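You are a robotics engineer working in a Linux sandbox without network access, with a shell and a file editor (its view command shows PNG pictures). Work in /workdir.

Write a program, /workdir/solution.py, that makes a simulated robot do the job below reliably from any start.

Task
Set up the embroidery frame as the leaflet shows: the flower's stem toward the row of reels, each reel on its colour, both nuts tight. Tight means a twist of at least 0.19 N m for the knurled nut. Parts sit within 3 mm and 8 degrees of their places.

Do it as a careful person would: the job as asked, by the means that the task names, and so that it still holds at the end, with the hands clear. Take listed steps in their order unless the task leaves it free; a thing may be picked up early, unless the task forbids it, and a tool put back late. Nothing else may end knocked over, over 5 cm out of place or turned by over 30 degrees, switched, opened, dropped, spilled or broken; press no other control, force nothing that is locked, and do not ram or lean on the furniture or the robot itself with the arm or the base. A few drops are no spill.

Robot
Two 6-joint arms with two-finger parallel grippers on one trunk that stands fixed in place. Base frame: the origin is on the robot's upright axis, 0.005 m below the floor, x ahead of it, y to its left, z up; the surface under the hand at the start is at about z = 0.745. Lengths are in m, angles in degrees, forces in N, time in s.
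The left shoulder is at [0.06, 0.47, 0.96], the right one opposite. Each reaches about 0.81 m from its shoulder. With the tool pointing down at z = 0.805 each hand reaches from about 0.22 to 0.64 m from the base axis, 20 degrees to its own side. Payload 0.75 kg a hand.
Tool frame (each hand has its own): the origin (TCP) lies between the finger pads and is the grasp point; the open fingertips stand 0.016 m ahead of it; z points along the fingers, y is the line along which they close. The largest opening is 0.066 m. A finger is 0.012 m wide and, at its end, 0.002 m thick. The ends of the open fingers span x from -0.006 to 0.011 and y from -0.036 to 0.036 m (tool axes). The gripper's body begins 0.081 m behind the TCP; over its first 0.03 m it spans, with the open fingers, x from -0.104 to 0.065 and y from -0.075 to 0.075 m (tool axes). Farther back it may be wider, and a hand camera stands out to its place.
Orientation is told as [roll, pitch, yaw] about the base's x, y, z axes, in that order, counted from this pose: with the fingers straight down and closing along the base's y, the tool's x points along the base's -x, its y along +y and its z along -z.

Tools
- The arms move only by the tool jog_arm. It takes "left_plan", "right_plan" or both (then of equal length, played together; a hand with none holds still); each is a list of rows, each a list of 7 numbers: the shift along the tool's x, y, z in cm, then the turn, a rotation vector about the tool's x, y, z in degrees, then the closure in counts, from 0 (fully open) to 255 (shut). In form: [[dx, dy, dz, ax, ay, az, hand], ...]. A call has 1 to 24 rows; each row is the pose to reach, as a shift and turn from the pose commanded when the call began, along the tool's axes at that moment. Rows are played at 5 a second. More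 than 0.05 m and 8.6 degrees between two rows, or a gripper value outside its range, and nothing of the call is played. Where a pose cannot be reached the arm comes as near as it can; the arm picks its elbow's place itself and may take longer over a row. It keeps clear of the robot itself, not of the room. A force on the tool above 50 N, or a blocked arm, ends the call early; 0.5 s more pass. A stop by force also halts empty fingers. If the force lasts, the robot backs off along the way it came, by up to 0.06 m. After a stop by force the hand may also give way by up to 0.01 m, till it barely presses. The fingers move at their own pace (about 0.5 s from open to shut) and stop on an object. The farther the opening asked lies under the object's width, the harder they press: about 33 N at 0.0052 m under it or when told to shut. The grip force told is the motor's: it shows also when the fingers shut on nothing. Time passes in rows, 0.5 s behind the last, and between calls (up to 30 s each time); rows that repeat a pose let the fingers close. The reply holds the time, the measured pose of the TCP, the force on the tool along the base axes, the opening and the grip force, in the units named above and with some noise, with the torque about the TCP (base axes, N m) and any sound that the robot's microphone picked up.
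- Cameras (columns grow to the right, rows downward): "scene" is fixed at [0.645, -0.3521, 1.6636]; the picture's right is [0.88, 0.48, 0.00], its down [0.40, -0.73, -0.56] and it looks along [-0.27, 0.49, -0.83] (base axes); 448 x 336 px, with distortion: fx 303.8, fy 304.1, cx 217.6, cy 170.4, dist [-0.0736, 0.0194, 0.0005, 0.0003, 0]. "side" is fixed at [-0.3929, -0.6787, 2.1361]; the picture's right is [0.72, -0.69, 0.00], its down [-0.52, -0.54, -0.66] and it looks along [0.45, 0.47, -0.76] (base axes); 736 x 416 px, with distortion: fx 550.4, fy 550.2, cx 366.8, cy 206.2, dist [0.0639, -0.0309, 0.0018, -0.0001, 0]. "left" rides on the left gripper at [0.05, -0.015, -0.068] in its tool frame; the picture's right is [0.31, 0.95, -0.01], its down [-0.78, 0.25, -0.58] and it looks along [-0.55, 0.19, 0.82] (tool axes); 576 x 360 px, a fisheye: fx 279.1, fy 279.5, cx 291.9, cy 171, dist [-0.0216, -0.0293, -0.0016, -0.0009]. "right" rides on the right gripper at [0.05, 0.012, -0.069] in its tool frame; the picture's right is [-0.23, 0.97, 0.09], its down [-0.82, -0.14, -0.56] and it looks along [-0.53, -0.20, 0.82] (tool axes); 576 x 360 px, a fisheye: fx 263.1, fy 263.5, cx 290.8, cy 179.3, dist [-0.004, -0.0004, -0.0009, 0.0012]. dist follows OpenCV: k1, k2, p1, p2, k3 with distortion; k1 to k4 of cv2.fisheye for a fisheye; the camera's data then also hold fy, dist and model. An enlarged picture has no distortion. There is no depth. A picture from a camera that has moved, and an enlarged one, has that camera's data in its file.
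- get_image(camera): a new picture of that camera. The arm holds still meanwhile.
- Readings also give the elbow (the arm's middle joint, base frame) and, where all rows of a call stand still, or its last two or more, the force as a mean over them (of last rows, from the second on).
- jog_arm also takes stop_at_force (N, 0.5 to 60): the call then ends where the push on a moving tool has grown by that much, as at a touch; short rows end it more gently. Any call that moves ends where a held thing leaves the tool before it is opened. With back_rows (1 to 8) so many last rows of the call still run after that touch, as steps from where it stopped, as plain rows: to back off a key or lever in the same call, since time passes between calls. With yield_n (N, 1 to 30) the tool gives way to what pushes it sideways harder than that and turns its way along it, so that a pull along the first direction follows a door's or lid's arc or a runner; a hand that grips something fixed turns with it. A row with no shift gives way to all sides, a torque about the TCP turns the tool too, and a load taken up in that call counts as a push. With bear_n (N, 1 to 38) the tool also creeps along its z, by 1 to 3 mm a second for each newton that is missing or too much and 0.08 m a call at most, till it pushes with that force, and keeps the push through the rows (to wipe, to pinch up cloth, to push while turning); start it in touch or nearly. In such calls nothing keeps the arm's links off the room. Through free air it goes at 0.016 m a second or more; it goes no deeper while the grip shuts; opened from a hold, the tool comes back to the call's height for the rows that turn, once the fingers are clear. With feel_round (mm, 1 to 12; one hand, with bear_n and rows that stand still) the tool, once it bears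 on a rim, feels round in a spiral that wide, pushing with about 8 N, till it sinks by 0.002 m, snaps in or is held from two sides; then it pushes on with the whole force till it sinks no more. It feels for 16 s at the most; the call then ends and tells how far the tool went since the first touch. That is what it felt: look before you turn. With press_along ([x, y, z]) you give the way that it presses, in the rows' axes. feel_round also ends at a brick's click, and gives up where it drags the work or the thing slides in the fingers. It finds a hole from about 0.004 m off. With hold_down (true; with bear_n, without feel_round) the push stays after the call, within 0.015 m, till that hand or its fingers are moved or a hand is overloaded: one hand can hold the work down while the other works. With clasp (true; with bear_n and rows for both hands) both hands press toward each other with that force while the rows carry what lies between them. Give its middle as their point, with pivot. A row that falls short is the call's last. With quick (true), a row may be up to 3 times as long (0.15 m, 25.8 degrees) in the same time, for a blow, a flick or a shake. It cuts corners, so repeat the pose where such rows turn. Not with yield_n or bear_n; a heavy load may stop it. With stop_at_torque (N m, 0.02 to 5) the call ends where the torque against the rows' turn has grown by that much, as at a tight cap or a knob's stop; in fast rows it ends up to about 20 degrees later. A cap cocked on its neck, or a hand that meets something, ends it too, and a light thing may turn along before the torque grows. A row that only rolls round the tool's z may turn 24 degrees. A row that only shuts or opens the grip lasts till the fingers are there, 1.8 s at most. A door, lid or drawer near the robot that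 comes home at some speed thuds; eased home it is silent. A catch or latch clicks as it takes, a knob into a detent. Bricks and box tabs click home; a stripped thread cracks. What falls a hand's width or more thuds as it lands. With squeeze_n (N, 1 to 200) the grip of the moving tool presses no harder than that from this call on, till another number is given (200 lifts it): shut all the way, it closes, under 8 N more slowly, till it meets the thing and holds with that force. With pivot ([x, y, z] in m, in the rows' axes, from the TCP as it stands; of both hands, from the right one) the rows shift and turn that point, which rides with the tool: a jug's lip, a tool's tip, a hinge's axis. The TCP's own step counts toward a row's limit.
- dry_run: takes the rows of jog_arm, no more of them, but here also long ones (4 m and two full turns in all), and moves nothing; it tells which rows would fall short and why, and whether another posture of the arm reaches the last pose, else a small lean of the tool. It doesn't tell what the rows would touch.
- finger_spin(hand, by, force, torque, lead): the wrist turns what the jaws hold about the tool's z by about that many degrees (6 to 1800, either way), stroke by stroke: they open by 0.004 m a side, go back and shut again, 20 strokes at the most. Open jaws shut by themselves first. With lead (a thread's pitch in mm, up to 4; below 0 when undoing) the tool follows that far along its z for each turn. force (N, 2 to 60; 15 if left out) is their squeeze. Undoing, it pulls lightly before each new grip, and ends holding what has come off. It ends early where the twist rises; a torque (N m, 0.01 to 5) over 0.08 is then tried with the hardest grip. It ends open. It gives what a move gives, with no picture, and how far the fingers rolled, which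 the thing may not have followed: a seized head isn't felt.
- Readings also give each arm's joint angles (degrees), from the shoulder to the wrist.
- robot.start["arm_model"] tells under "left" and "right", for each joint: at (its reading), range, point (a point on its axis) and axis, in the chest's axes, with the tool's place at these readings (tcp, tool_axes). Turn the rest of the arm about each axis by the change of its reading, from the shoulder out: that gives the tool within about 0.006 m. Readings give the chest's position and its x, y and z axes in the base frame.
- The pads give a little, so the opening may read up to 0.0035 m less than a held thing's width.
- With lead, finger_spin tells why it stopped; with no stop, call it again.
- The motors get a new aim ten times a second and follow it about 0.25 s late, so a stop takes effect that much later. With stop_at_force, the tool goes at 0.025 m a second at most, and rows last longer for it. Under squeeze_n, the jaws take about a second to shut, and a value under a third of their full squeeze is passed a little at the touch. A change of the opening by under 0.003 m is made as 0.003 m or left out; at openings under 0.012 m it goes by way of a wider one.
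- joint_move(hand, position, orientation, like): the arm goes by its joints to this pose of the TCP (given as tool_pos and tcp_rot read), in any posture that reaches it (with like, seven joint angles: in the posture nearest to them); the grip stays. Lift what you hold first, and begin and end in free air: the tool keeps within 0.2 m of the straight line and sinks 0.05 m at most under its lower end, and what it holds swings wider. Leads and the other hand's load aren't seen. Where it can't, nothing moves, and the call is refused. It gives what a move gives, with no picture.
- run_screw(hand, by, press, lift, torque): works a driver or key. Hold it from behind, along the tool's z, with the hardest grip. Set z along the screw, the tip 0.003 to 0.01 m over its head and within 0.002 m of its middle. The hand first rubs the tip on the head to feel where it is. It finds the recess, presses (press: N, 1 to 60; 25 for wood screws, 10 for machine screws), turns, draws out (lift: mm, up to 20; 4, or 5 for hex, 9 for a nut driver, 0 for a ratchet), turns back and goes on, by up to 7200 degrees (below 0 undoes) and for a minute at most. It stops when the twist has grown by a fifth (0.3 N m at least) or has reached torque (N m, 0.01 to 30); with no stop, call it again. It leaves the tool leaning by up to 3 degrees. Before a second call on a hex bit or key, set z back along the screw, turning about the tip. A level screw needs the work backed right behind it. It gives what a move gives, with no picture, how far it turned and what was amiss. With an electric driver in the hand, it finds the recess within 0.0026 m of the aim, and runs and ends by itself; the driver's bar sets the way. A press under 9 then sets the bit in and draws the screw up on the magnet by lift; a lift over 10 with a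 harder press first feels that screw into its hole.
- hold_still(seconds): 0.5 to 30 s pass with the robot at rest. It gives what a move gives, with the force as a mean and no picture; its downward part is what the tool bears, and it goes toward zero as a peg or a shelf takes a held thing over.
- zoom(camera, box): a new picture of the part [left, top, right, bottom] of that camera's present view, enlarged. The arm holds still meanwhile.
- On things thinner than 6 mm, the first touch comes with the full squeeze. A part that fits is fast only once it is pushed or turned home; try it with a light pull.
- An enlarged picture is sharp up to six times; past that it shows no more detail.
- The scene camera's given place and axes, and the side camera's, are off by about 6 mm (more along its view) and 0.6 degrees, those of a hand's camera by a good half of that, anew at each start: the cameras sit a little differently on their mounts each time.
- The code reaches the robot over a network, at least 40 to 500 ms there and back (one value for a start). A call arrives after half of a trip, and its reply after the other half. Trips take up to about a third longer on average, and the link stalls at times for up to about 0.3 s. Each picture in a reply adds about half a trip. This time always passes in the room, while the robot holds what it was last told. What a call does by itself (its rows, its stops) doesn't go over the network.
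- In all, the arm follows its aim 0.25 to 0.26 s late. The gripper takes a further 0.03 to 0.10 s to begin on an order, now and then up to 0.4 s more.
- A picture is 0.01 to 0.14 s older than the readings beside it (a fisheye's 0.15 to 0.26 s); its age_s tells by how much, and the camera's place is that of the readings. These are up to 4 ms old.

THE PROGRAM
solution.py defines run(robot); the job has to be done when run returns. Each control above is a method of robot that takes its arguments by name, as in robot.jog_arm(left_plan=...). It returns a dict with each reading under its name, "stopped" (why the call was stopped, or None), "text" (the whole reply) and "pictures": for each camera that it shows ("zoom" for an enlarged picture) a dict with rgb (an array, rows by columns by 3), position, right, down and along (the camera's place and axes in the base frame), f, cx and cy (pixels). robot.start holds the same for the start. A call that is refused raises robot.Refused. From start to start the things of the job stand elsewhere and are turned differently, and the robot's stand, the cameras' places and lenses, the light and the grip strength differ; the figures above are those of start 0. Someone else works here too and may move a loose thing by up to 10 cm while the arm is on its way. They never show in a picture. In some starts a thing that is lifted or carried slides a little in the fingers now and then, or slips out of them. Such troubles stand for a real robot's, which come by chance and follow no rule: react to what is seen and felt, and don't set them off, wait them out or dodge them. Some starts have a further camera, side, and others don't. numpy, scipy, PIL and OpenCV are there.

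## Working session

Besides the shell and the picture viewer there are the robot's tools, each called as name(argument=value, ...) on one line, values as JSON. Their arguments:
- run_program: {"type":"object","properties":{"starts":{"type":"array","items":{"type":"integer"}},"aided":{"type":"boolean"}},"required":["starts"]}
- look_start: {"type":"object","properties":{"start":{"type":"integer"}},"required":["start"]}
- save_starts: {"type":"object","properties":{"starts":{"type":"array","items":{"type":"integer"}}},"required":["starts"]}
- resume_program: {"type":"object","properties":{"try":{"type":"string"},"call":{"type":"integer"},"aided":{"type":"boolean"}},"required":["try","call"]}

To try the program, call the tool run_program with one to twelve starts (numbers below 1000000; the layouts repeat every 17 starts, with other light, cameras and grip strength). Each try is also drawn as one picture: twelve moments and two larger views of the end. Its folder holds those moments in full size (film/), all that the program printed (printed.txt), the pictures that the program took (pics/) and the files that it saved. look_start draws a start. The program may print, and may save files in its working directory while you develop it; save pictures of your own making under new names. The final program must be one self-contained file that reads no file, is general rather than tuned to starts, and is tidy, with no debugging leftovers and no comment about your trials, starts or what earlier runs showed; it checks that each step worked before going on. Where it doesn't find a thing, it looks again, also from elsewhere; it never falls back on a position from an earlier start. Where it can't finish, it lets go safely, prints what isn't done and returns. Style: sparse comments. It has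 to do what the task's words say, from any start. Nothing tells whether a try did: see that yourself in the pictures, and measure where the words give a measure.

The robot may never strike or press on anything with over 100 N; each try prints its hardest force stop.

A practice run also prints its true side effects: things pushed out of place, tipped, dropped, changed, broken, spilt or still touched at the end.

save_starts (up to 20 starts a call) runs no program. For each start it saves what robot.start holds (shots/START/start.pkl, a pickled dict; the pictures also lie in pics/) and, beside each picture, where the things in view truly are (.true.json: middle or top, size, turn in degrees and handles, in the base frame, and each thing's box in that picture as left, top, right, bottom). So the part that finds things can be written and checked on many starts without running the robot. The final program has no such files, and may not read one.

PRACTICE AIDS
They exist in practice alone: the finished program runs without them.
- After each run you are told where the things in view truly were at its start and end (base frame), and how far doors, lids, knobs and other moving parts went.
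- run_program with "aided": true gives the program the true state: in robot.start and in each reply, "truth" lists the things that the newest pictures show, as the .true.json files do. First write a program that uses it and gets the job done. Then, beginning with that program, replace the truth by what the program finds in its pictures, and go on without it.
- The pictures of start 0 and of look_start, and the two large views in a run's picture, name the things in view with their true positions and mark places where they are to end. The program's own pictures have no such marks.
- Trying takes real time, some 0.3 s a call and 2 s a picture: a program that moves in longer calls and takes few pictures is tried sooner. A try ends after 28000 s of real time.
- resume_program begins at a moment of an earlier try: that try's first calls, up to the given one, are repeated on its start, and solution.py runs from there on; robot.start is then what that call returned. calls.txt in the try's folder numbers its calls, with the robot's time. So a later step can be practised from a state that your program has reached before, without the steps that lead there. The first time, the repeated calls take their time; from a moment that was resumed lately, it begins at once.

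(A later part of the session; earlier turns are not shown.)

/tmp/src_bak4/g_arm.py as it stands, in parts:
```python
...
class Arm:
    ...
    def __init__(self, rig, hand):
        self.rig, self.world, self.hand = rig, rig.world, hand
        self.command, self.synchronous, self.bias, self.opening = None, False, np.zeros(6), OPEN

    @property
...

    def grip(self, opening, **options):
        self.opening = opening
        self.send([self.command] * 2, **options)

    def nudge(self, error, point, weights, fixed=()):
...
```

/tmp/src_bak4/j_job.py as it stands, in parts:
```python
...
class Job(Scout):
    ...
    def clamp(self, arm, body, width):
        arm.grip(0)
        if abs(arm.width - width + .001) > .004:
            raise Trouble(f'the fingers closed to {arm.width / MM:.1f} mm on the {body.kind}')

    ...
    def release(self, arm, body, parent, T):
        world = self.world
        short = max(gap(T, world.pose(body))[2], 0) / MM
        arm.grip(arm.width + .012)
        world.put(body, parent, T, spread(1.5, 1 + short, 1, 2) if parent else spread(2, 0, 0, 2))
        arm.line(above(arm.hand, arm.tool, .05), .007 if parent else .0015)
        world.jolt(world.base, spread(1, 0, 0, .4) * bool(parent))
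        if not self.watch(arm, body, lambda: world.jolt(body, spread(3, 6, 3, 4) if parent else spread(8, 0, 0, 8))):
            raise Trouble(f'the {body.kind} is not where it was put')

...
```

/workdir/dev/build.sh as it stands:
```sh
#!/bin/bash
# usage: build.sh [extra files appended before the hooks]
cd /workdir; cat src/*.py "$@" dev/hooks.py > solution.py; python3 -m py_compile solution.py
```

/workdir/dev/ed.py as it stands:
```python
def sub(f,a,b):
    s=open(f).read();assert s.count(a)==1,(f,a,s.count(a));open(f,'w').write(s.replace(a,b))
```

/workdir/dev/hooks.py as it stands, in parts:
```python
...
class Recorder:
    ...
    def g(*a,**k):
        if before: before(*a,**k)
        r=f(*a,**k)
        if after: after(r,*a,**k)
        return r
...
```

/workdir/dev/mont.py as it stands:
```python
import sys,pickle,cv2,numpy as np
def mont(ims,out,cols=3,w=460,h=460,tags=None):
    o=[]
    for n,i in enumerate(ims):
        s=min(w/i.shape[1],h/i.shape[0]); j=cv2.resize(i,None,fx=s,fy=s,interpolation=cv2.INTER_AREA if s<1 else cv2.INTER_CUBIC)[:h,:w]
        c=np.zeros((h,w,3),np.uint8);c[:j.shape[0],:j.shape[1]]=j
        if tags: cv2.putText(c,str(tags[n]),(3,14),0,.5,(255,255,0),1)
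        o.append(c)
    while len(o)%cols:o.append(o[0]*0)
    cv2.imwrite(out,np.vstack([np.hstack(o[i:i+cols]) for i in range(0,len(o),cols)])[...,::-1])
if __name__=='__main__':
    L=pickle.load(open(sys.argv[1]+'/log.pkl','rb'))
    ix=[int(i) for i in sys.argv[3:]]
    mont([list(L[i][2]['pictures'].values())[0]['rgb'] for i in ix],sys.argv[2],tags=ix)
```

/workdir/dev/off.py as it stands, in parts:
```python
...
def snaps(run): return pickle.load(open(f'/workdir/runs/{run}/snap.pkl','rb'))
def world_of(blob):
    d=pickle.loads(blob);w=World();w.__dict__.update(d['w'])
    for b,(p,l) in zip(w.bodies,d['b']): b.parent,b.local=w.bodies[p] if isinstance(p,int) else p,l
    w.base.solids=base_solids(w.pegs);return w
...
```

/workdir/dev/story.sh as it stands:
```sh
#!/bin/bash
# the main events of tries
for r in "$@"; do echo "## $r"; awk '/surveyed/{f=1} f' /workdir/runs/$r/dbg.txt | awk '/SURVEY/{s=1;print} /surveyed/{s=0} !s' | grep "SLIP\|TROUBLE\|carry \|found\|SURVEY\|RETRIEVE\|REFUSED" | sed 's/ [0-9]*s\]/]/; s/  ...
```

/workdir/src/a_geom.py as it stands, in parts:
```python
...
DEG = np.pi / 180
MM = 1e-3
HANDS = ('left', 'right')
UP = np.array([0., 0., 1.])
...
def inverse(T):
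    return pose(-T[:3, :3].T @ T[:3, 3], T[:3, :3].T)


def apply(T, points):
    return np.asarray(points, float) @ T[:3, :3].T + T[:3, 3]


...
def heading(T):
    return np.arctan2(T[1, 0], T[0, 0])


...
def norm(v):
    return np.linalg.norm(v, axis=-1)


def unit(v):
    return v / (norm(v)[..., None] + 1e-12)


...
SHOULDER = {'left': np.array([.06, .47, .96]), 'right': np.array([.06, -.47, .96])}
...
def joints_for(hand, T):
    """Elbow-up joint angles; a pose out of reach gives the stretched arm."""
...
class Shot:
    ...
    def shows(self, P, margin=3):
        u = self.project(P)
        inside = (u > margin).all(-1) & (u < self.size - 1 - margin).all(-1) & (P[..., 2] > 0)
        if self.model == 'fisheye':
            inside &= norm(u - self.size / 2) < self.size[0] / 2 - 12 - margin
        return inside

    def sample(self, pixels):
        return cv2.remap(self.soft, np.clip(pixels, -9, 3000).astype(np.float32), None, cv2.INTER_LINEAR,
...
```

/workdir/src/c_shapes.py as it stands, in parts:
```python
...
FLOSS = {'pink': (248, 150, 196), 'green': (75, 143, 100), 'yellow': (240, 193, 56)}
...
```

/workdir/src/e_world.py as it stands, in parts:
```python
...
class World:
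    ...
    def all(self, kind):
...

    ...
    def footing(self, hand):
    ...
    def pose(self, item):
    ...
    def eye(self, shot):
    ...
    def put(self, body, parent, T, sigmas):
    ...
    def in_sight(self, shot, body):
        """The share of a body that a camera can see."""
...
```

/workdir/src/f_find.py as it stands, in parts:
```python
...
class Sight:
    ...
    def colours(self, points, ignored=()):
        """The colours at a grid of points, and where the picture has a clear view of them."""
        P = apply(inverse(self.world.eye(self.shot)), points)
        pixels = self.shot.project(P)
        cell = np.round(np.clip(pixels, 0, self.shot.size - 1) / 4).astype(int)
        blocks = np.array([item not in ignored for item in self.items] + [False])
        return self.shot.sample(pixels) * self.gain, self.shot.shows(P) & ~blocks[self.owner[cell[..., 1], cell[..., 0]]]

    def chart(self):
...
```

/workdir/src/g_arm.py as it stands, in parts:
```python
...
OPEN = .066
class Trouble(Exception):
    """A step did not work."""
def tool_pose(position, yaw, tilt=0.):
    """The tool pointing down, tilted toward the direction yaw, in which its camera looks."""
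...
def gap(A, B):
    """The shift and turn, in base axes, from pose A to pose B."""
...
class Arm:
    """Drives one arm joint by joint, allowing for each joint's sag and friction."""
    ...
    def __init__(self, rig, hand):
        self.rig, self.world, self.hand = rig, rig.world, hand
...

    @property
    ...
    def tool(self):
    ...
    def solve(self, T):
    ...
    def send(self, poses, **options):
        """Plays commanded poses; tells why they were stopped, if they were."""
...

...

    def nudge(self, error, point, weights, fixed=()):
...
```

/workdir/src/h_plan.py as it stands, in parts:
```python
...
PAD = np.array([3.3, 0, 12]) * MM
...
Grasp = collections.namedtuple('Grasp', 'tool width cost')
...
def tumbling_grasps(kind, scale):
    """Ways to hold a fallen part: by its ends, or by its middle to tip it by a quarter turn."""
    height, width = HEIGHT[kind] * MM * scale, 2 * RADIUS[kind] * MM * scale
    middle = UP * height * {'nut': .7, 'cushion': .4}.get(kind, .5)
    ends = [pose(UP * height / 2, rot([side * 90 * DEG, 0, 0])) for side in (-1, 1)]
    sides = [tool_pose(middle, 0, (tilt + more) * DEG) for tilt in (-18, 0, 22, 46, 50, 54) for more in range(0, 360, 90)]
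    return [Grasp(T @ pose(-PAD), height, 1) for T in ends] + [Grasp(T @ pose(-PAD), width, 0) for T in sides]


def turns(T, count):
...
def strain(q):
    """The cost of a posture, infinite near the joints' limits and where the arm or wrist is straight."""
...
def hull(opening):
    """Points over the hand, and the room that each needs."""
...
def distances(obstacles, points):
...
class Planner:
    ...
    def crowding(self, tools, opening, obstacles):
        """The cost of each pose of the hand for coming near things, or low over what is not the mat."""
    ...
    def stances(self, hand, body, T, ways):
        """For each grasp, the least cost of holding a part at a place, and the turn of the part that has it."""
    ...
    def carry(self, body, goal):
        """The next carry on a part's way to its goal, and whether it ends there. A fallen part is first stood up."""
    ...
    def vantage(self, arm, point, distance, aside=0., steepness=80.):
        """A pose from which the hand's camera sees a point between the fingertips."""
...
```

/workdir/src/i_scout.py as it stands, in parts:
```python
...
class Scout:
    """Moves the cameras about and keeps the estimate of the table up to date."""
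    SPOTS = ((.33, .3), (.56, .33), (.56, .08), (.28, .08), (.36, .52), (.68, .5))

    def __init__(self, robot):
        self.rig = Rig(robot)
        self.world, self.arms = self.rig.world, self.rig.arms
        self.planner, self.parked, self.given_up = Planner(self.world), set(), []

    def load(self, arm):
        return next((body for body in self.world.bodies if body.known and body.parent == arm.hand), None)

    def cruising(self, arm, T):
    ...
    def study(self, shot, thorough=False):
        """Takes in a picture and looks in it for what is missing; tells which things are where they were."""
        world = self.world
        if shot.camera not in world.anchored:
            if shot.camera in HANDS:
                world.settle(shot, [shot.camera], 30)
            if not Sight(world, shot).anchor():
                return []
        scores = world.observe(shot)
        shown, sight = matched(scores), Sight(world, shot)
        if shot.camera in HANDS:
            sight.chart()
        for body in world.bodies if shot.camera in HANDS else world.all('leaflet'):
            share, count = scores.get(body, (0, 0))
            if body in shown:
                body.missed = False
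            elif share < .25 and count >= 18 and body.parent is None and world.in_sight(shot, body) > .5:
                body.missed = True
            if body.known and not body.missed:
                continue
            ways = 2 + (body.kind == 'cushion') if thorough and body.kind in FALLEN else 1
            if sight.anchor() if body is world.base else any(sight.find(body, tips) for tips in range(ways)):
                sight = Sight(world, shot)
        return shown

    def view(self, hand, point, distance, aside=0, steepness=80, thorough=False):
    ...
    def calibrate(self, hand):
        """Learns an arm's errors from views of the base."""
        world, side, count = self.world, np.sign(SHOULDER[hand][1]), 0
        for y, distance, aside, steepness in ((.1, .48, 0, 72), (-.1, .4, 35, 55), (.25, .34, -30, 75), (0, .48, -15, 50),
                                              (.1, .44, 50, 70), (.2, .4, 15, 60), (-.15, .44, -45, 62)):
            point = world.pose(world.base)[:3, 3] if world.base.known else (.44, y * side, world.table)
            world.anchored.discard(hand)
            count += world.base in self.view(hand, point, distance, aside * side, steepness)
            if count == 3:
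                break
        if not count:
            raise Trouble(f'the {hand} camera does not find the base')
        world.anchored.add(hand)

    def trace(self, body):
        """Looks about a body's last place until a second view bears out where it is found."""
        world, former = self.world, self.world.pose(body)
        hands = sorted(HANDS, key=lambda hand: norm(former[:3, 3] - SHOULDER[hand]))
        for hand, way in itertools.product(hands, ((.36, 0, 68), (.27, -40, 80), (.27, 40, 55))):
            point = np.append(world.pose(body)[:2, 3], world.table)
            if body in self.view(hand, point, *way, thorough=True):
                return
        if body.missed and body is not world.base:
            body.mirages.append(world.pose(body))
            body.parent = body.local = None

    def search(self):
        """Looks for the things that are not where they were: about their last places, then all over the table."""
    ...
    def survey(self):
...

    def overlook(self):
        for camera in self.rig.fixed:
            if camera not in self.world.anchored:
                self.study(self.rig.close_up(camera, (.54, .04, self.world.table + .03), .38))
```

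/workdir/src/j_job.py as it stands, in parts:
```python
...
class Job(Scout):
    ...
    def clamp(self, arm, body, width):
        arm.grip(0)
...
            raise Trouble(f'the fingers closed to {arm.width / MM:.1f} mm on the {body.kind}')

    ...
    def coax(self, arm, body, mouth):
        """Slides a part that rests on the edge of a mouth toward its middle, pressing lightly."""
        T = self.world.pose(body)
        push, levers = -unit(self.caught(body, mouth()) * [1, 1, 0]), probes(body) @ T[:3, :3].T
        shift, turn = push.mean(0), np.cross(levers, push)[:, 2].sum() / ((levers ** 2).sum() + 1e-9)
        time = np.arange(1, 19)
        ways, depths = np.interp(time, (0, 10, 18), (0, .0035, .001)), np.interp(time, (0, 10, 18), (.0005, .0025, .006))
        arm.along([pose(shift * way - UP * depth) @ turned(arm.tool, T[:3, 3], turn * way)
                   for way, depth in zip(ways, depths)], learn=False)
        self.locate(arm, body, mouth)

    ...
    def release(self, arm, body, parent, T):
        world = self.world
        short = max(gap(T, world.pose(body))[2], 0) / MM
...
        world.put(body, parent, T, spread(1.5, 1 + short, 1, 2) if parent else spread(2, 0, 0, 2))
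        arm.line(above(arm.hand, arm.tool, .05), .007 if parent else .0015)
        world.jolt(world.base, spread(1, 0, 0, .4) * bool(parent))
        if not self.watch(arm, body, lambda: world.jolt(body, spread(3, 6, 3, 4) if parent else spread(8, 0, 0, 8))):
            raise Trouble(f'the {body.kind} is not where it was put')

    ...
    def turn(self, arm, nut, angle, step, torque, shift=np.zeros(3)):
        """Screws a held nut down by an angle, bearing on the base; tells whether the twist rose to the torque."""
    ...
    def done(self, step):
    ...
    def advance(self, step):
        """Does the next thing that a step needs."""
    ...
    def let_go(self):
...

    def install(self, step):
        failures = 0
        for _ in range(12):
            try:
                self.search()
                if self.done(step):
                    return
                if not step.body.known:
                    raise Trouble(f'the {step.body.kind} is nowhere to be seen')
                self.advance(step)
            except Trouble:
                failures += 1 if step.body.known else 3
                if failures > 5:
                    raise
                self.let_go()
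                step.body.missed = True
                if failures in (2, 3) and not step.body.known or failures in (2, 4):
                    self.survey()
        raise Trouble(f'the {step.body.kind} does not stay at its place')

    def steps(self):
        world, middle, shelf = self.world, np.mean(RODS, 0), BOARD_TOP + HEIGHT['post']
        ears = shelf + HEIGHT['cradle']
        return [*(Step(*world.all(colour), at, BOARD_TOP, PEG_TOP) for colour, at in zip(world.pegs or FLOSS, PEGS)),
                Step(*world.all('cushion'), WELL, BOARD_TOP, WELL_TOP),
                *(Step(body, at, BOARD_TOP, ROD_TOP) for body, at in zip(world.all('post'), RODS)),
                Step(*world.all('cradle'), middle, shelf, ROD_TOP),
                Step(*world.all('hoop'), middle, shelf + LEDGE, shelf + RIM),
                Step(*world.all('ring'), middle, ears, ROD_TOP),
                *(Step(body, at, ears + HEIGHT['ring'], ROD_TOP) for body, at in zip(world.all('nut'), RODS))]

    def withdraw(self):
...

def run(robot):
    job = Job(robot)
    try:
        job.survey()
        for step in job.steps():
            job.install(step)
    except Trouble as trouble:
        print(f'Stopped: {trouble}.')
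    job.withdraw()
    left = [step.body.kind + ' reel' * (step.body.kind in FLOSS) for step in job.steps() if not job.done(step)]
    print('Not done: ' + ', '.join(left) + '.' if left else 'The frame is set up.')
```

```bash
cd /workdir && cat dev/ly4.py; dev/story.sh 026_start116 026_start105 | cut -c1-200 | head -90
```

```text
# plans for every lying part in the final state of the drop runs
exec(open('/workdir/dev/off.py').read())
D=pickle.load(open('/tmp/lying.pkl','rb'));rng=np.random.default_rng(1)
for run in sys.argv[1:]:
    ds=[d for d in D if d[0]=='024_start'+run];w=world_of(ds[-1][2]);TR=[l[2]['truth'] for *_,l in ds if l[2].get('truth')][-1]
    for b in w.bodies:
        if b.kind in FALLEN: b.local=None
    for t in TR:
        k=NAMES.get(t['name'])
        if k in FALLEN and t['centre'][2]>.7:
            b=[b for b in w.all(k) if not b.known][0];w.put(b,None,pose([*t['centre'][:2],w.table],rot_z(t['yaw']*DEG))@tipped(k,round(t['tilt']/90),w.scale),np.zeros(6))
    P=Planner(w)
    for b in w.bodies:
        if b.known and quarters(w.pose(b)):
            print(run,b.kind,w.pose(b)[:2,3],quarters(w.pose(b)),end=': ')
            with w.trial():
                for _ in range(5):
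                    t=time.time()
                    try: c,d=P.carry(b,np.eye(4))
                    except Trouble: print('NONE',end='');break
                    print(f'{c.hand} {c.cost:.1f} tilt {180-lean(c.source@c.grasp.tool)/DEG:.0f}/{180-lean(c.goal@c.grasp.tool)/DEG:.0f}',c.goal[:3,3],quarters(c.goal),f'{time.time()-t:.0f}s',end=' | ')
                    w.put(b,None,c.goal,np.zeros(6))
                    if not quarters(c.goal): break
            print(flush=True)
## 026_start116
[31] carry yellow left cost 0.7 tilt 9 True [0.325, 0.272, 0.769] tips 0 0 w 0.026
[46] SLIP yellow 0.0469328780565952
[46] TROUBLE injected slip
[59] found yellow 1 err [-0.1 -2.1 -0.3] tilt 90.0/90
[63] carry yellow left cost 4.1 tilt -0 False [0.488, 0.536, 0.756] tips 1 1 w 0.040
[82] carry yellow left cost 1.2 tilt -40 False [0.5, 0.56, 0.744] tips 1 0 w 0.026
[104] carry yellow left cost 0.2 tilt -0 True [0.326, 0.272, 0.769] tips 0 0 w 0.025
[109] found yellow 0 err [-0.8 1.1 -0.1] tilt 0.0/0
[109] RETRIEVE yellow True yellow err [-0.8 1.1 -0.1] tilt 0.0/0
[109] carry yellow left cost 0.2 tilt -0 True [0.326, 0.272, 0.769] tips 0 0 w 0.025
[139] carry green right cost 0.1 tilt -0 False [0.28, -0.04, 0.743] tips 0 0 w 0.026
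[155] SLIP green 0.043731376207856006
[155] TROUBLE injected slip
[161] found green 1 err [ 1.6 -1.3 -0.2] tilt 90.0/90
[163] carry green right cost 1.5 tilt 54 False [0.42, -0.2, 0.743] tips 1 0 w 0.025
[181] carry green right cost 0.1 tilt -0 False [0.28, -0.04, 0.743] tips 0 0 w 0.025
[202] carry green left cost 0.3 tilt 9 True [0.326, 0.224, 0.769] tips 0 0 w 0.025
[229] carry pink left cost 0.5 tilt 9 True [0.326, 0.177, 0.769] tips 0 0 w 0.025
[244] SLIP pink 0.044153302508186686
[244] TROUBLE injected slip
[252] found pink 1 err [-0.4 -1.2 -0.2] tilt 90.0/90
[254] TROUBLE no arm can carry the pink
[254] SURVEY
[322] TROUBLE no arm can carry the pink
[325] TROUBLE no arm can carry the pink
[325] SURVEY
[392] TROUBLE no arm can carry the pink
[395] TROUBLE no arm can carry the pink
## 026_start105
[32] carry pink left cost 0.2 tilt -0 True [0.344, 0.185, 0.758] tips 0 0 w 0.025
[46] SLIP pink 0.0534811137972505
[46] TROUBLE injected slip
[55] found pink 1 err [ 1.9 -1.7 0.7] tilt 90.0/90
[57] carry pink right cost 1.2 tilt -0 False [0.428, -0.198, 0.746] tips 1 1 w 0.039
[65] RETRIEVE pink True pink err [ 2.1 -0.9 0.3] tilt 90.0/90
[73] carry pink right cost 1.4 tilt 54 False [0.34, -0.12, 0.733] tips 1 0 w 0.025
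[93] carry pink left cost 1.1 tilt 26 True [0.343, 0.185, 0.758] tips 0 0 w 0.025
[117] carry green right cost 1.7 tilt 33 True [0.35, 0.14, 0.758] tips 0 0 w 0.025
[143] carry yellow left cost 0.4 tilt 9 True [0.357, 0.094, 0.758] tips 0 0 w 0.025
[160] SLIP yellow 0.03682367675483715
[160] TROUBLE injected slip
[169] found yellow 0 err [ 1.7 -0.4 -0.3] tilt 0.0/0
[171] carry yellow left cost 0.4 tilt 9 True [0.357, 0.094, 0.758] tips 0 0 w 0.025
[196] carry cushion right cost 0.4 tilt 9 True [0.374, 0.009, 0.758] tips 0 0 w 0.045
[211] SLIP cushion 0.04552211177764873
[211] TROUBLE injected slip
[217] carry cushion right cost 0.3 tilt 9 True [0.378, 0.009, 0.758] tips 0 0 w 0.045
[237] carry post right cost 0.0 tilt -0 False [0.27, 0.03, 0.734] tips 0 0 w 0.027
[249] SLIP post 0.057924256744269764
[249] TROUBLE injected slip
[255] found post 1 err [ 1.9 1.2 -0.5] tilt 90.0/90
[257] carry post right cost 0.1 tilt 90 False [0.304, -0.11, 0.747] tips 1 1 w 0.027
[266] TROUBLE the fingers closed to 18.1 mm on the post
[267] SURVEY
[351] carry post right cost 0.4 tilt 18 False [0.27, 0.03, 0.733] tips 0 0 w 0.027
[369] carry post left cost 0.0 tilt -0 True [0.457, 0.193, 0.758] tips 0 0 w 0.027
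[401] carry post right cost 0.1 tilt 90 False [0.494, -0.49, 0.747] tips 1 1 w 0.027
[412] TROUBLE the fingers closed to 18.0 mm on the post
[418] found post 1 err [ 2.8 -0.3 -0.5] tilt 90.0/90
[420] carry post right cost 0.1 tilt 90 False [0.494, -0.49, 0.747] tips 1 1 w 0.027
[427] TROUBLE the fingers closed to 18.1 mm on the post
[428] SURVEY
[512] carry post right cost 0.1 tilt 90 False [0.494, -0.49, 0.746] tips 1 1 w 0.027
[519] TROUBLE the fingers closed to 18.0 mm on the post
[525] found post 1 err [ 2. -0.4 -0.6] tilt 90.0/90
[527] carry post right cost 0.1 tilt 90 False [0.494, -0.49, 0.746] tips 1 1 w 0.027
[534] TROUBLE the fingers closed to 18.1 mm on the post
[535] SURVEY
[566] carry post right cost 1.3 tilt 33 True [0.486, 0.01, 0.758] tips 0 0 w 0.027
[569] RETRIEVE post False post err [ 239.9 -171.1 11.8] tilt 0.0/90
[569] TROUBLE the post is not where it was
[577] found post 1 err [ 2.7 0.3 -0.6] tilt 90.0/90
[579] carry post right cost 0.1 tilt 90 False [0.494, -0.49, 0.747] tips 1 1 w 0.027
[587] TROUBLE the fingers closed to 18.1 mm on the post
```

```bash
cd /workdir && rm -rf /tmp/src_bak4 && cp -r src /tmp/src_bak4 && export OMP_NUM_THREADS=1 OPENBLAS_NUM_THREADS=1 && python3 - <<'E'
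import sys;sys.path.insert(0,'dev')
from ed import sub
sub('src/g_arm.py',"""        self.command, self.synchronous, self.bias, self.opening = None, False, np.zeros(6), OPEN
""","""        self.command, self.synchronous, self.bias = None, False, np.zeros(6)
        self.opening = self.gape = OPEN
""")
sub('src/g_arm.py',"""    def grip(self, opening, **options):
        self.opening = opening
        self.send([self.command] * 2, **options)
""","""    def grip(self, opening):
        self.opening, self.gape = opening, opening or self.gape
        self.send([self.command] * 2)
""")
sub('src/j_job.py',"""        if abs(arm.width - width + .001) > .004:
""","""        waist = .008 if body.kind == 'post' else 0
        if not -.005 - waist < arm.width - width < .003:
""")
sub('src/j_job.py',"""        arm.grip(arm.width + .012)
        world.put(""","""        arm.grip(arm.gape)
        world.put(""")
sub('src/j_job.py',"""                arm.grip(arm.width + .012)
""","""                arm.grip(arm.gape)
""")
E
grep -n "grip(" src/*.py
cat > /tmp/t116.py <<'E'
exec(open('/workdir/dev/off.py').read())
S=snaps('026_start116');print([k for k in S if k[0]=='mark'])
w=world_of(S['mark',254]);P=Planner(w);b=w.all('pink')[0]
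T=w.pose(b);print(T, inverse(w.pose(w.base))@T*1000, w.scale)
for o in w.bodies:
    if o.known: print(o.kind,w.pose(o)[:3,3]*1000)
ways=tumbling_grasps('pink',w.scale)
for hand in HANDS:
    c,Ts=P.stances(hand,b,T,ways);print(hand,c)
    options = turns(T, 24)
    tools = np.array(options)[None] @ np.array([g.tool for g in ways])[:, None]
    back, offset = inverse(w.footing(hand)), w.x[w.offset[hand]]
    cost = np.array([[strain(joints_for(hand, back @ tool) - offset) if tool[2, 2] < -.55 else np.inf for tool in row] for row in tools])
    print(' strain',cost.min(1))
    obstacles = P.obstacles(b) + [(b.solids, T, w.scale)]
    print(' crowd',np.array([min([P.crowding([t],g.width+.012,obstacles)[0] for t in row if t[2,2]<-.55]+[99]) for g,row in zip(ways,tools)]))
E
python3 /tmp/t116.py
```

```text
src/g_arm.py:133:    def grip(self, opening):
src/i_scout.py:39:                arm.grip(OPEN)
src/i_scout.py:78:            arm.grip(OPEN)
src/j_job.py:54:        arm.grip(0)
src/j_job.py:72:        arm.grip(carry.grasp.width + .012)
src/j_job.py:157:        arm.grip(arm.gape)
src/j_job.py:198:        arm.grip(width + .014)
src/j_job.py:217:            arm.grip(width + .014)
src/j_job.py:287:                arm.grip(arm.gape)
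[('mark', 31), ('mark', 63), ('mark', 82), ('mark', 104), ('mark', 109), ('mark', 139), ('mark', 163), ('mark', 181), ('mark', 202), ('mark', 229), ('mark', 254), ('mark', 322), ('mark', 325), ('mark', 392), ('mark', 395), ('mark', 397)]
[[ 0.   -0.85  0.52  0.26]
 [ 0.    0.52  0.85  0.09]
 [-1.   -0.    0.    0.76]
 [ 0.    0.    0.    1.  ]] [[   -0.    -529.6   -848.25    74.6 ]
 [    0.    -848.25   529.6   -146.53]
 [-1000.       0.       0.      12.74]
 [    0.       0.       0.    1000.  ]] 1.044007473565224
base [405.26 167.88 743.81]
leaflet [653.39  64.48 743.81]
cradle [261.32 445.59 743.81]
ring [579.43 436.33 743.81]
hoop [ 478.25 -101.34  743.81]
cushion [351.37 -50.71 743.81]
pink [259.53  91.72 756.55]
green [326.35 224.4  769.19]
yellow [325.04 271.87 769.07]
post [ 339.8  -158.93  743.81]
post [248.24 -83.61 743.81]
nut [ 336.14 -269.22  743.81]
nut [ 225.51 -239.41  743.81]
left [inf inf inf inf inf inf inf inf inf inf inf inf inf inf inf inf inf inf inf inf inf inf inf inf inf inf]
 strain [0.36 0.01  inf 0.12  inf 0.01  inf 0.19  inf 0.06  inf 0.22  inf 0.09 0.13 0.27 0.   0.22 0.11 0.29 0.   0.27 0.1  0.34 0.01 0.51]
 crowd [99 99 99 99 99 99 99 99 99 99 99 99 99 99 99 99 99 99 99 99 99 99 99 99 99 99]
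right [inf inf inf inf inf inf inf inf inf inf inf inf inf inf inf inf inf inf inf inf inf inf inf inf inf inf]
 strain [ inf  inf  inf  inf  inf 0.53  inf  inf  inf  inf  inf 0.    inf  inf  inf 0.79 0.77  inf  inf 1.22 0.55  inf  inf  inf 0.32  inf]
 crowd [99 99 99 99 99 99 99 99 99 99 99 99 99 99 99 99 99 99 99 99 99 99 99 99 99 99]
```

```bash
cd /workdir && export OMP_NUM_THREADS=1 OPENBLAS_NUM_THREADS=1 && cat > /tmp/t116b.py <<'E'
exec(open('/workdir/dev/off.py').read())
S=snaps('026_start116')
w=world_of(S['mark',254]);P=Planner(w);b=w.all('pink')[0]
T=w.pose(b);h=38*MM*w.scale;wd=24.4*MM*w.scale
obstacles = P.obstacles(b) + [(b.solids, T, w.scale)]
for part in (.2,.3,.5,.7,.8):
  for tilt in (72,90,108,252,270,288):
    out=[]
    for op in (.012,.007):
        g=tool_pose(UP*h*part,0,tilt*DEG)@pose(-PAD)
        tools=[t@g for t in turns(T,24)];tools=[t for t in tools if t[2,2]<-.55]
        skin,room=hull(round(wd+op,3));pts=np.array([apply(t,skin) for t in tools])
        ratio=(np.minimum(distances(obstacles,pts),pts[...,2]-w.table)/room).min(1)
        out.append(round(ratio.max(),2))
    print(part,tilt,out,end=' | ')
  print()
E
python3 /tmp/t116b.py
```

```text
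0.2 72 [np.float64(0.12), np.float64(0.17)] | 0.2 90 [np.float64(0.91), np.float64(0.91)] | 0.2 108 [np.float64(0.04), np.float64(0.62)] | 0.2 252 [np.float64(0.34), np.float64(0.34)] | 0.2 270 [np.float64(0.29), np.float64(0.29)] | 0.2 288 [np.float64(0.68), np.float64(0.68)] | 
0.3 72 [np.float64(-0.03), np.float64(-0.03)] | 0.3 90 [np.float64(0.73), np.float64(1.02)] | 0.3 108 [np.float64(-0.18), np.float64(0.02)] | 0.3 252 [np.float64(-0.15), np.float64(0.48)] | 0.3 270 [np.float64(0.44), np.float64(0.44)] | 0.3 288 [np.float64(0.84), np.float64(0.84)] | 
0.5 72 [np.float64(-0.1), np.float64(-0.1)] | 0.5 90 [np.float64(-0.27), np.float64(-0.15)] | 0.5 108 [np.float64(-0.19), np.float64(0.13)] | 0.5 252 [np.float64(-0.33), np.float64(-0.33)] | 0.5 270 [np.float64(-0.64), np.float64(0.22)] | 0.5 288 [np.float64(0.36), np.float64(0.51)] | 
0.7 72 [np.float64(-1.62), np.float64(-0.43)] | 0.7 90 [np.float64(-1.18), np.float64(-0.02)] | 0.7 108 [np.float64(-0.93), np.float64(-0.38)] | 0.7 252 [np.float64(-1.05), np.float64(-0.39)] | 0.7 270 [np.float64(-0.9), np.float64(-0.4)] | 0.7 288 [np.float64(-1.2), np.float64(-0.2)] | 
0.8 72 [np.float64(-1.62), np.float64(-0.48)] | 0.8 90 [np.float64(-1.07), np.float64(-1.03)] | 0.8 108 [np.float64(-1.92), np.float64(-0.77)] | 0.8 252 [np.float64(-1.53), np.float64(-0.91)] | 0.8 270 [np.float64(-1.48), np.float64(-0.93)] | 0.8 288 [np.float64(-1.2), np.float64(-0.39)] | 
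```

```bash
cd /workdir && export OMP_NUM_THREADS=1 OPENBLAS_NUM_THREADS=1 && python3 - <<'E'
import sys;sys.path.insert(0,'dev')
from ed import sub
sub('src/h_plan.py','''    """Ways to hold a fallen part: by its ends, or by its middle to tip it by a quarter turn."""
''','''    """Ways to hold a fallen part: by its middle to tip it by a quarter turn; by or near its ends to get it clear."""
''')
sub('src/h_plan.py',"""    sides = [tool_pose(middle, 0, (tilt + more) * DEG) for tilt in (-18, 0, 22, 46, 50, 54) for more in range(0, 360, 90)]
    return [Grasp(T @ pose(-PAD), height, 1) for T in ends] + [Grasp(T @ pose(-PAD), width, 0) for T in sides]
""","""    sides = [tool_pose(middle, 0, (tilt + 90 * k) * DEG) for tilt in (-18, 0, 22, 46, 50, 54) for k in range(4)]
    necks = [tool_pose(middle + UP * side * max(height - width, 0), 0, tilt * DEG)
             for side in (-.7, .7) for tilt in (90, 270)]
    return [Grasp(T @ pose(-PAD), span, cost)
            for tools, span, cost in ((sides, width, 0), (ends, height, 1), (necks, width, 1.5)) for T in tools]
""")
E
cat > /tmp/t116c.py <<'E'
exec(open('/workdir/dev/off.py').read())
S=snaps('026_start116')
w=world_of(S['mark',254]);P=Planner(w);b=w.all('pink')[0]
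t=time.time();c,d=P.carry(b,np.eye(4));print(c,d,time.time()-t)
E
python3 /tmp/t116c.py; dev/story.sh 026_start2 026_start7 | cut -c1-120; sed -n '/^\[2[5-6][0-9] /p' runs/026_start105/dbg.txt | cut -c1-220
```

```text
Carry(cost=np.float64(3.610080155297632), hand='left', grasp=Grasp(tool=array([[-0.  ,  0.  ,  1.  , -0.01],
       [ 0.  ,  1.  ,  0.  ,  0.  ],
       [-1.  ,  0.  , -0.  ,  0.01],
       [ 0.  ,  0.  ,  0.  ,  1.  ]]), width=np.float64(0.025473782354991464), cost=1.5), source=array([[ 0.  , -0.85,  0.52,  0.26],
       [ 0.  ,  0.52,  0.85,  0.09],
       [-1.  , -0.  ,  0.  ,  0.76],
       [ 0.  ,  0.  ,  0.  ,  1.  ]]), goal=array([[ 0.  ,  0.78,  0.62,  0.49],
       [-0.  ,  0.62, -0.78,  0.54],
       [-1.  ,  0.  ,  0.  ,  0.76],
       [ 0.  ,  0.  ,  0.  ,  1.  ]])) False 12.881665468215942
## 026_start2
[30] carry pink right cost 2.1 tilt 33 True [0.442, 0.099, 0.761] tips 0 0 w 0.023
[44] SLIP pink 0.05206963057741679
[44] TROUBLE injected slip
[55] found pink 1 err [-0.4 0.1 0.2] tilt 90.0/90
[61] carry pink right cost 2.5 tilt 50 False [0.51, -0.47, 0.738] tips 1 0 w 0.023
[93] found ring 0 err [-0.5 -1.7 -0.5] tilt 0.0/0 yaw 143.0/-38.0
[93] carry pink right cost 2.0 tilt 33 True [0.442, 0.099, 0.76] tips 0 0 w 0.023
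[118] carry green right cost 1.3 tilt 26 True [0.429, 0.06, 0.761] tips 0 0 w 0.023
[133] SLIP green 0.04590481572513124
[133] TROUBLE injected slip
[140] found green 1 
[142] carry green right cost 4.4 tilt 50 False [0.51, -0.47, 0.738] tips 1 0 w 0.023
[217] found ring 0 
[217] carry green right cost 1.2 tilt 26 True [0.428, 0.059, 0.761] tips 0 0 w 0.023
[243] carry yellow right cost 0.8 tilt 18 True [0.416, 0.02, 0.761] tips 0 0 w 0.023
[271] carry cushion right cost 0.2 tilt -0 True [0.395, -0.056, 0.761] tips 0 0 w 0.041
[286] SLIP cushion 0.07414000362263179
[286] TROUBLE injected slip
[292] found cushion 0 err [-0.3 -0.2 -0.3] tilt 0.0/0
[294] carry cushion right cost 0.2 tilt -0 True [0.394, -0.056, 0.761] tips 0 0 w 0.041
[320] carry post left cost 0.8 tilt 18 True [0.534, 0.059, 0.761] tips 0 0 w 0.024
[339] SLIP post 0.05078055576139624
[339] TROUBLE injected slip
[348] found post 1 err [-0.3 0.3 -0.1] tilt 90.0/90
[350] carry post left cost 0.8 tilt 54 False [0.49, 0.34, 0.738] tips 1 0 w 0.024
[373] carry post left cost 0.9 tilt 18 True [0.534, 0.059, 0.76] tips 0 0 w 0.024
[410] carry post right cost 1.0 tilt -26 True [0.482, -0.1, 0.76] tips 0 0 w 0.024
[427] SLIP post 0.0496632708811647
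[427] TROUBLE injected slip
[433] carry post right cost 1.0 tilt -26 True [0.482, -0.098, 0.76] tips 0 0 w 0.024
## 026_start7
[32] carry green right cost 0.1 tilt -9 False [0.28, -0.03, 0.735] tips 0 0 w 0.024
[45] SLIP green 0.04466418481527901
[45] TROUBLE injected slip
[51] found green 1 err [-1.5 1.6 0.5] tilt 90.0/90
[53] carry green right cost 0.3 tilt 72 False [0.458, -0.275, 0.747] tips 1 1 w 0.024
[70] carry green right cost 1.6 tilt -40 False [0.48, -0.3, 0.735] tips 1 0 w 0.024
[94] carry green right cost 0.1 tilt -0 False [0.28, -0.03, 0.735] tips 0 0 w 0.024
[116] carry green left cost 0.1 tilt -0 True [0.418, 0.149, 0.758] tips 0 0 w 0.024
[149] carry pink left cost 1.0 tilt 26 True [0.409, 0.105, 0.758] tips 0 0 w 0.024
[162] SLIP pink 0.05839048924151782
[162] TROUBLE injected slip
[171] found pink 1 
[171] found post 0 
[173] carry pink right cost 3.4 tilt 54 False [0.48, -0.3, 0.734] tips 1 0 w 0.024
[194] carry pink right cost 1.8 tilt 33 True [0.408, 0.105, 0.758] tips 0 0 w 0.024
[220] carry yellow right cost 1.1 tilt 18 True [0.399, 0.062, 0.758] tips 0 0 w 0.024
[235] SLIP yellow 0.045944247712784395
[235] TROUBLE injected slip
[242] found yellow 1 err [-0.1 0.4 0.5] tilt 90.0/90
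[244] carry yellow right cost 0.1 tilt 90 False [0.344, -0.138, 0.746] tips 1 1 w 0.024
[261] carry yellow right cost 1.7 tilt 50 False [0.48, -0.3, 0.734] tips 1 0 w 0.024
[283] carry yellow right cost 1.0 tilt 18 True [0.399, 0.062, 0.758] tips 0 0 w 0.024
[323] carry cushion right cost 0.3 tilt -0 True [0.386, -0.02, 0.758] tips 0 0 w 0.043
[337] SLIP cushion 0.09610217701290553
[337] TROUBLE injected slip
[343] found cushion 1 err [-0.4 0.4 1.2] tilt 90.0/91
[345] carry cushion right cost 2.9 tilt 50 False [0.49, -0.33, 0.734] tips 1 0 w 0.043
[366] carry cushion right cost 0.3 tilt 9 True [0.386, -0.021, 0.758] tips 0 0 w 0.043
[390] carry post left cost 2.2 tilt 40 True [0.521, 0.116, 0.758] tips 0 0 w 0.026
[407] SLIP post 0.05039433884611178
[407] TROUBLE injected slip
[416] found post 1 err [-0.6 0.7 0.3] tilt 90.0/90
[418] carry post right cost 0.2 tilt 72 False [0.225, -0.011, 0.748] tips 1 1 w 0.026
[426] TROUBLE the fingers closed to 17.3 mm on the post
[427] SURVEY
[493] carry post right cost 0.0 tilt -0 False [0.28, -0.03, 0.734] tips 0 0 w 0.026
[511] carry post left cost 0.2 tilt 9 True [0.519, 0.116, 0.758] tips 0 0 w 0.026
[594] carry post right cost 0.1 tilt 90 False [0.475, -0.321, 0.748] tips 1 1 w 0.026
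[605] TROUBLE the fingers closed to 17.3 mm on the post
[611] carry post right cost 0.1 tilt 90 False [0.475, -0.321, 0.748] tips 1 1 w 0.026
[617] TROUBLE the fingers closed to 17.3 mm on the post
[618] SURVEY
[684] carry post right cost 0.1 tilt 90 False [0.475, -0.321, 0.747] tips 1 1 w 0.026
[690] TROUBLE the fingers closed to 17.3 mm on the post
[696] found post 1 err [-0.6 0.6 0.3] tilt 90.0/90
[698] carry post right cost 0.1 tilt 90 False [0.475, -0.321, 0.748] tips 1 1 w 0.026
[704] TROUBLE the fingers closed to 17.3 mm on the post
[705] SURVEY
[771] carry post right cost 0.1 tilt 90 False [0.475, -0.321, 0.747] tips 1 1 w 0.026
[778] TROUBLE the fingers closed to 17.5 mm on the post
[784] carry post right cost 0.1 tilt 90 False [0.475, -0.321, 0.747] tips 1 1 w 0.026
[791] TROUBLE the fingers closed to 17.3 mm on the post
[250 522s]   grip right 12.0 -> 12.0 0.0
[251 524s]     moved right 4 miss [-0.1  0.3  0.4  0.  -0.2  0.2] F [-0.8, -0.5, -7.0]
[253 528s]     moved right 10 miss [ 0.2 -0.5  0.1  0.  -0.3 -0.1] F [0.5, -1.2, -6.2]
[254 530s]   grip right 66.0 -> 66.0 0.0
[255 530s] TIPPED frame post [0.489, -0.252, 0.747] 90
[255 530s]   see right  base:0.48/51 hoop:0.78/138 cush:0.24/9 yell:0.76/4 post:0.04/33 post:0.64/30 nut:0.60/23 nut:0.63/22 righ:0.97/106
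[255 530s]   found post 1 post err [ 1.9  1.2 -0.5] tilt 90.0/90
[256 535s]     moved right 10 miss [ 0.4  0.4 -0.2  0.   0.1  0.2] F [-10.7, -5.1, -0.4]
[257 535s]   see right  base:0.52/30 hoop:0.74/61 post:0.74/41 post:0.71/33 nut:0.44/20 nut:0.63/27 righ:0.95/106
[257 535s] === MARK advance post
[257 535s] carry post right cost 0.1 tilt 90 False [0.304, -0.11, 0.747] tips 1 1 w 0.027
[259 553s]     moved right 21 miss [-0.8  0.5 -0.2 -0.2 -0.1 -0. ] F [3.1, 1.6, 3.8]
[260 554s]   grip right 38.6 -> 39.0 0.1
[261 554s]   see right  post:0.65/91 post:0.96/4 righ:0.79/113 hoop:0.86/165
[262 556s]     moved right 2 miss [ 0.1  0.7 -0.2  0.2  0.2  0. ] F [-7.3, -4.1, 3.5]
[263 558s]     moved right 5 miss [-1.  -0.5 -1.2 -0.2  0.1  0. ] F [1.3, 0.1, 4.1]
[263 558s]     nudge [ 1.   0.6  0.2  0.2 -0.1 -0. ]
[264 559s]     moved right 1 miss [-1.1 -0.5 -0.1 -0.1  0.2 -0.2] F [-4.1, -2.3, -1.9]
[264 559s]     nudge [ 1.1  0.6  0.2  0.2 -0.1 -0. ]
[265 560s]     moved right 1 miss [ 0.6  0.3  0.2  0.2 -0.2 -0.1] F [7.6, 5.4, -2.5]
[266 562s]   grip right 0.0 -> 18.1 32.7
[266 562s] TROUBLE the fingers closed to 18.1 mm on the post
[267 563s]   grip right 30.1 -> 30.1 0.0
[267 563s] SURVEY
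[268 565s]     moved right 8 miss [ 0.1  0.4  1.2  0.1 -0.2  0.3] F [0.1, -0.1, -6.9]
```

```bash
cd /workdir && awk -F'[][ ]' '$2>=142 && $2<=218' runs/026_start2/dbg.txt | grep "see\|MISSED\|found" | grep -o "^\[[0-9]*\|see [a-z]*\|ring:[0-9./]*\|MISSED.*\|found.*" | tr '\n' ' ' | sed 's/\[\([0-9]\)/\n[\1/g' | cut -c1-100; python3 - <<'E'
exec(open('/workdir/dev/off.py').read())
S=snaps('026_start2')
for k in (('mark',30),('mark',142),('mark',217)):
    w=world_of(S[k]);print(w.pose(w.all('ring')[0])[:3,3]*1000,heading(w.pose(w.all('ring')[0]))/DEG)
E
```

```text
[142 see right 
[145 see right 
[151 see right 
[155 see right ring:0.19/52 
[155 MISSED ['ring'] 
[160 see right ring:0.25/45 
[160 MISSED ['ring'] 
[165 see right 
[167 see right 
[169 see right 
[171 see right 
[173 see right 
[175 see right 
[180 see left 
[182 see left 
[184 see left 
[186 see left 
[188 see left 
[190 see left 
[193 see right 
[195 see right 
[197 see right 
[200 see left 
[202 see left 
[204 see left 
[206 see left 
[208 see left 
[211 see right 
[213 see right 
[215 see right 
[217 see right 
[217 found ring 0  
[724.77 222.93 738.68] 142.37734767226357
[724.35 222.24 738.48] 142.4256886094454
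[723.39 219.98 738.53] 142.40780813401614
```

```bash
cd /workdir && export OMP_NUM_THREADS=1 OPENBLAS_NUM_THREADS=1 && python3 - <<'E'
exec(open('/workdir/dev/off.py').read())
S=snaps('026_start2')
w=world_of(S['mark',142]);P=Planner(w)
class R: world=w
p=w.pose(w.all('ring')[0])[:3,3]
for hand in HANDS:
    arm=Arm(R,hand)
    for way in ((.36, 0, 68), (.27, -40, 80), (.27, 40, 55),(.42,0,50),(.48,0,50)):
        T=P.vantage(arm,p,*way);print(hand,way,None if T is None else T[:3,3])
arm=Arm(R,'left');camera = w.mount['left'][:3, 3];sight = camera + unit(np.array([.008, 0, .016]) - camera) * .36;toward=p-SHOULDER['left']
for slope in range(35,111,5):
    T = tool_pose(p, np.arctan2(toward[1], toward[0]), (63 - slope) * DEG) @ pose(-sight);q=arm.solve(T);print(slope,T[:3,3],q/DEG,strain(q))
E
```

```text
left (0.36, 0, 68) None
left (0.27, -40, 80) None
left (0.27, 40, 55) None
left (0.42, 0, 50) [0.53 0.25 1.01]
left (0.48, 0, 50) [0.49 0.26 1.05]
right (0.36, 0, 68) None
right (0.27, -40, 80) None
right (0.27, 40, 55) None
right (0.42, 0, 50) None
right (0.48, 0, 50) [0.47 0.03 0.96]
35 [0.52 0.26 0.91] [-23.56  16.98 101.33   0.51  34.08  -7.35] 0.0008641297671897864
40 [0.53 0.26 0.93] [-23.26  20.41  90.71  -0.86  46.21  -5.82] 0.0005421807072257696
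45 [0.55 0.25 0.95] [-22.99  25.4   78.3   -1.63  58.6   -4.93] 0.00038903979329097174
50 [0.57 0.25 0.96] [-22.74  32.32  63.06  -2.13  71.89  -4.36] 0.00030395899998088754
55 [0.59 0.24 0.97] [-22.51  42.94  41.23  -2.48  88.08  -3.98] 0.7192780084439266
60 [0.61 0.23 0.98] [-22.31  57.91  11.32  -2.75 108.    -3.76] inf
65 [0.63 0.22 0.99] [-22.13  58.37  11.32  -3.01 112.53  -3.67] inf
70 [0.65 0.22 1.  ] [-21.97  59.06  11.32  -3.26 116.84  -3.6 ] inf
75 [0.67 0.21 1.  ] [-21.83  59.93  11.32  -3.49 120.95  -3.57] inf
80 [0.69 0.2  1.01] [-21.7   60.97  11.32  -3.72 124.9   -3.55] inf
85 [0.71 0.19 1.01] [-21.59  62.14  11.32  -3.94 128.72  -3.56] inf
90 [0.73 0.18 1.01] [-21.49  63.43  11.32  -4.17 132.43  -3.6 ] inf
95 [0.76 0.17 1.  ] [-21.4   64.81  11.32  -4.4  136.04  -3.66] inf
100 [0.78 0.17 1.  ] [-21.32  66.27  11.32  -4.64 139.57  -3.74] inf
105 [0.8  0.16 0.99] [-21.25  67.8   11.32  -4.91 143.03  -3.86] inf
110 [0.82 0.15 0.98] [-21.19  69.39  11.32  -5.2  146.43  -4.02] inf
```

```bash
cd /workdir && python3 - <<'E'
import sys;sys.path.insert(0,'dev')
from ed import sub
f='src/i_scout.py'
sub(f,"""    SPOTS = ((.33, .3), (.56, .33), (.56, .08), (.28, .08), (.36, .52), (.68, .5))
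""","""    SPOTS = ((.33, .3), (.56, .33), (.56, .08), (.28, .08), (.36, .52), (.68, .5))
    ASPECTS = ((.36, 0, 68), (.27, -40, 80), (.27, 40, 55), (.46, 0, 50))
""")
sub(f,"""            elif share < .25 and count >= 18 and body.parent is None and world.in_sight(shot, body) > .5:
                body.missed = True
""","""            elif share < .25 and count >= 18 and body.parent is None and world.in_sight(shot, body) > .5:
                body.missed |= norm(gap(world.eye(shot), world.pose(body))[:3]) < .55
""")
sub(f,"""        for hand, way in itertools.product(hands, ((.36, 0, 68), (.27, -40, 80), (.27, 40, 55))):
            point = np.append(world.pose(body)[:2, 3], world.table)
            if body in self.view(hand, point, *way, thorough=True):
""","""        for hand, aspect in itertools.product(hands, self.ASPECTS):
            point = np.append(world.pose(body)[:2, 3], world.table)
            if body in self.view(hand, point, *aspect, thorough=True):
""")
sub(f,"""    def overlook(self):
""","""    def orient(self):
        for _ in range(2):
            with contextlib.suppress(Trouble):
                return self.survey()
        self.survey()

    def overlook(self):
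""")
f='src/j_job.py'
s=open(f).read()
a=s.index("    def install(self, step):");b=s.index("    def steps(self):")
s=s[:a]+'''    def install(self, step):
        body, failures = step.body, 0
        for _ in range(18):
            try:
                self.search()
                if self.done(step):
                    return
                if not body.known:
                    raise Trouble(f'the {body.kind} is nowhere to be seen')
                self.advance(step)
            except Trouble:
                failures += 1 if body.known else 4
                if failures > 6:
                    raise
                self.let_go()
                body.missed = True
                if failures % 2 == 0 or not body.known:
                    self.orient()
        raise Trouble(f'the {body.kind} does not stay at its place')

    def inspect(self):
        """Looks the frame over; a part that lies open to view but shows in no picture counts as missed."""
        world = self.world
        unseen = {step.body for step in self.steps() if step.body.kind not in ('post', 'cradle')}
        for aspect, hand in itertools.product(self.ASPECTS, HANDS):
            if unseen:
                unseen -= set(self.view(hand, np.mean([world.pose(body)[:3, 3] for body in unseen], 0), *aspect))
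        for body in unseen:
            body.missed = True

'''+s[b:]
a=s.index("def run(robot):")
s=s[:a]+'''def run(robot):
    job = Job(robot)
    try:
        job.orient()
        for step in job.steps():
            job.install(step)
        job.inspect()
        for step in job.steps():
            job.install(step)
    except Trouble as trouble:
        print(f'Stopped: {trouble}.')
    job.withdraw()
    left = [step.body.kind + ' reel' * (step.body.kind in FLOSS) for step in job.steps() if not job.done(step)]
    left += ['the last twist of a nut' for felt in job.tight.values() if not felt]
    print('Not done: ' + ', '.join(left) + '.' if left else 'The frame is set up.')
'''
open(f,'w').write(s)
E
awk 'length>120{print FILENAME": "FNR": "length}' src/*.py; dev/build.sh dev/x_all.py && echo ok
```

```text
src/f_find.py: 86: 121
src/i_scout.py: 85: 122
src/j_job.py: 135: 121
ok
```

```bash
cd /workdir && python3 - <<'E'
import sys;sys.path.insert(0,'dev')
from ed import sub
sub('src/j_job.py',"failures += 1 if body.known else 4","failures += 1 if body.known else 3")
sub('src/f_find.py',"""        return self.shot.sample(pixels) * self.gain, self.shot.shows(P) & ~blocks[self.owner[cell[..., 1], cell[..., 0]]]
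""","""        clear = self.shot.shows(P) & ~blocks[self.owner[cell[..., 1], cell[..., 0]]]
        return self.shot.sample(pixels) * self.gain, clear
""")
sub('src/i_scout.py',"""        for y, distance, aside, steepness in ((.1, .48, 0, 72), (-.1, .4, 35, 55), (.25, .34, -30, 75), (0, .48, -15, 50),
                                              (.1, .44, 50, 70), (.2, .4, 15, 60), (-.15, .44, -45, 62)):
""","""        for y, distance, aside, steepness in ((.1, .48, 0, 72), (-.1, .4, 35, 55), (.25, .34, -30, 75),
                                              (0, .48, -15, 50), (.1, .44, 50, 70), (.2, .4, 15, 60),
                                              (-.15, .44, -45, 62)):
""")
sub('src/j_job.py',"""        time = np.arange(1, 19)
        ways, depths = np.interp(time, (0, 10, 18), (0, .0035, .001)), np.interp(time, (0, 10, 18), (.0005, .0025, .006))
""","""        ways, depths = (np.interp(range(1, 19), (0, 10, 18), course) * MM for course in ((0, 3.5, 1), (.5, 2.5, 6)))
""")
E
awk 'length>120{print FILENAME": "FNR": "length}' src/*.py; dev/build.sh dev/x_all.py && echo ok; df -h /workdir | tail -1; du -sh runs
```

```text
ok
/dev/vda        252G  8.8G   73G  11% /
5.9G	runs
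```

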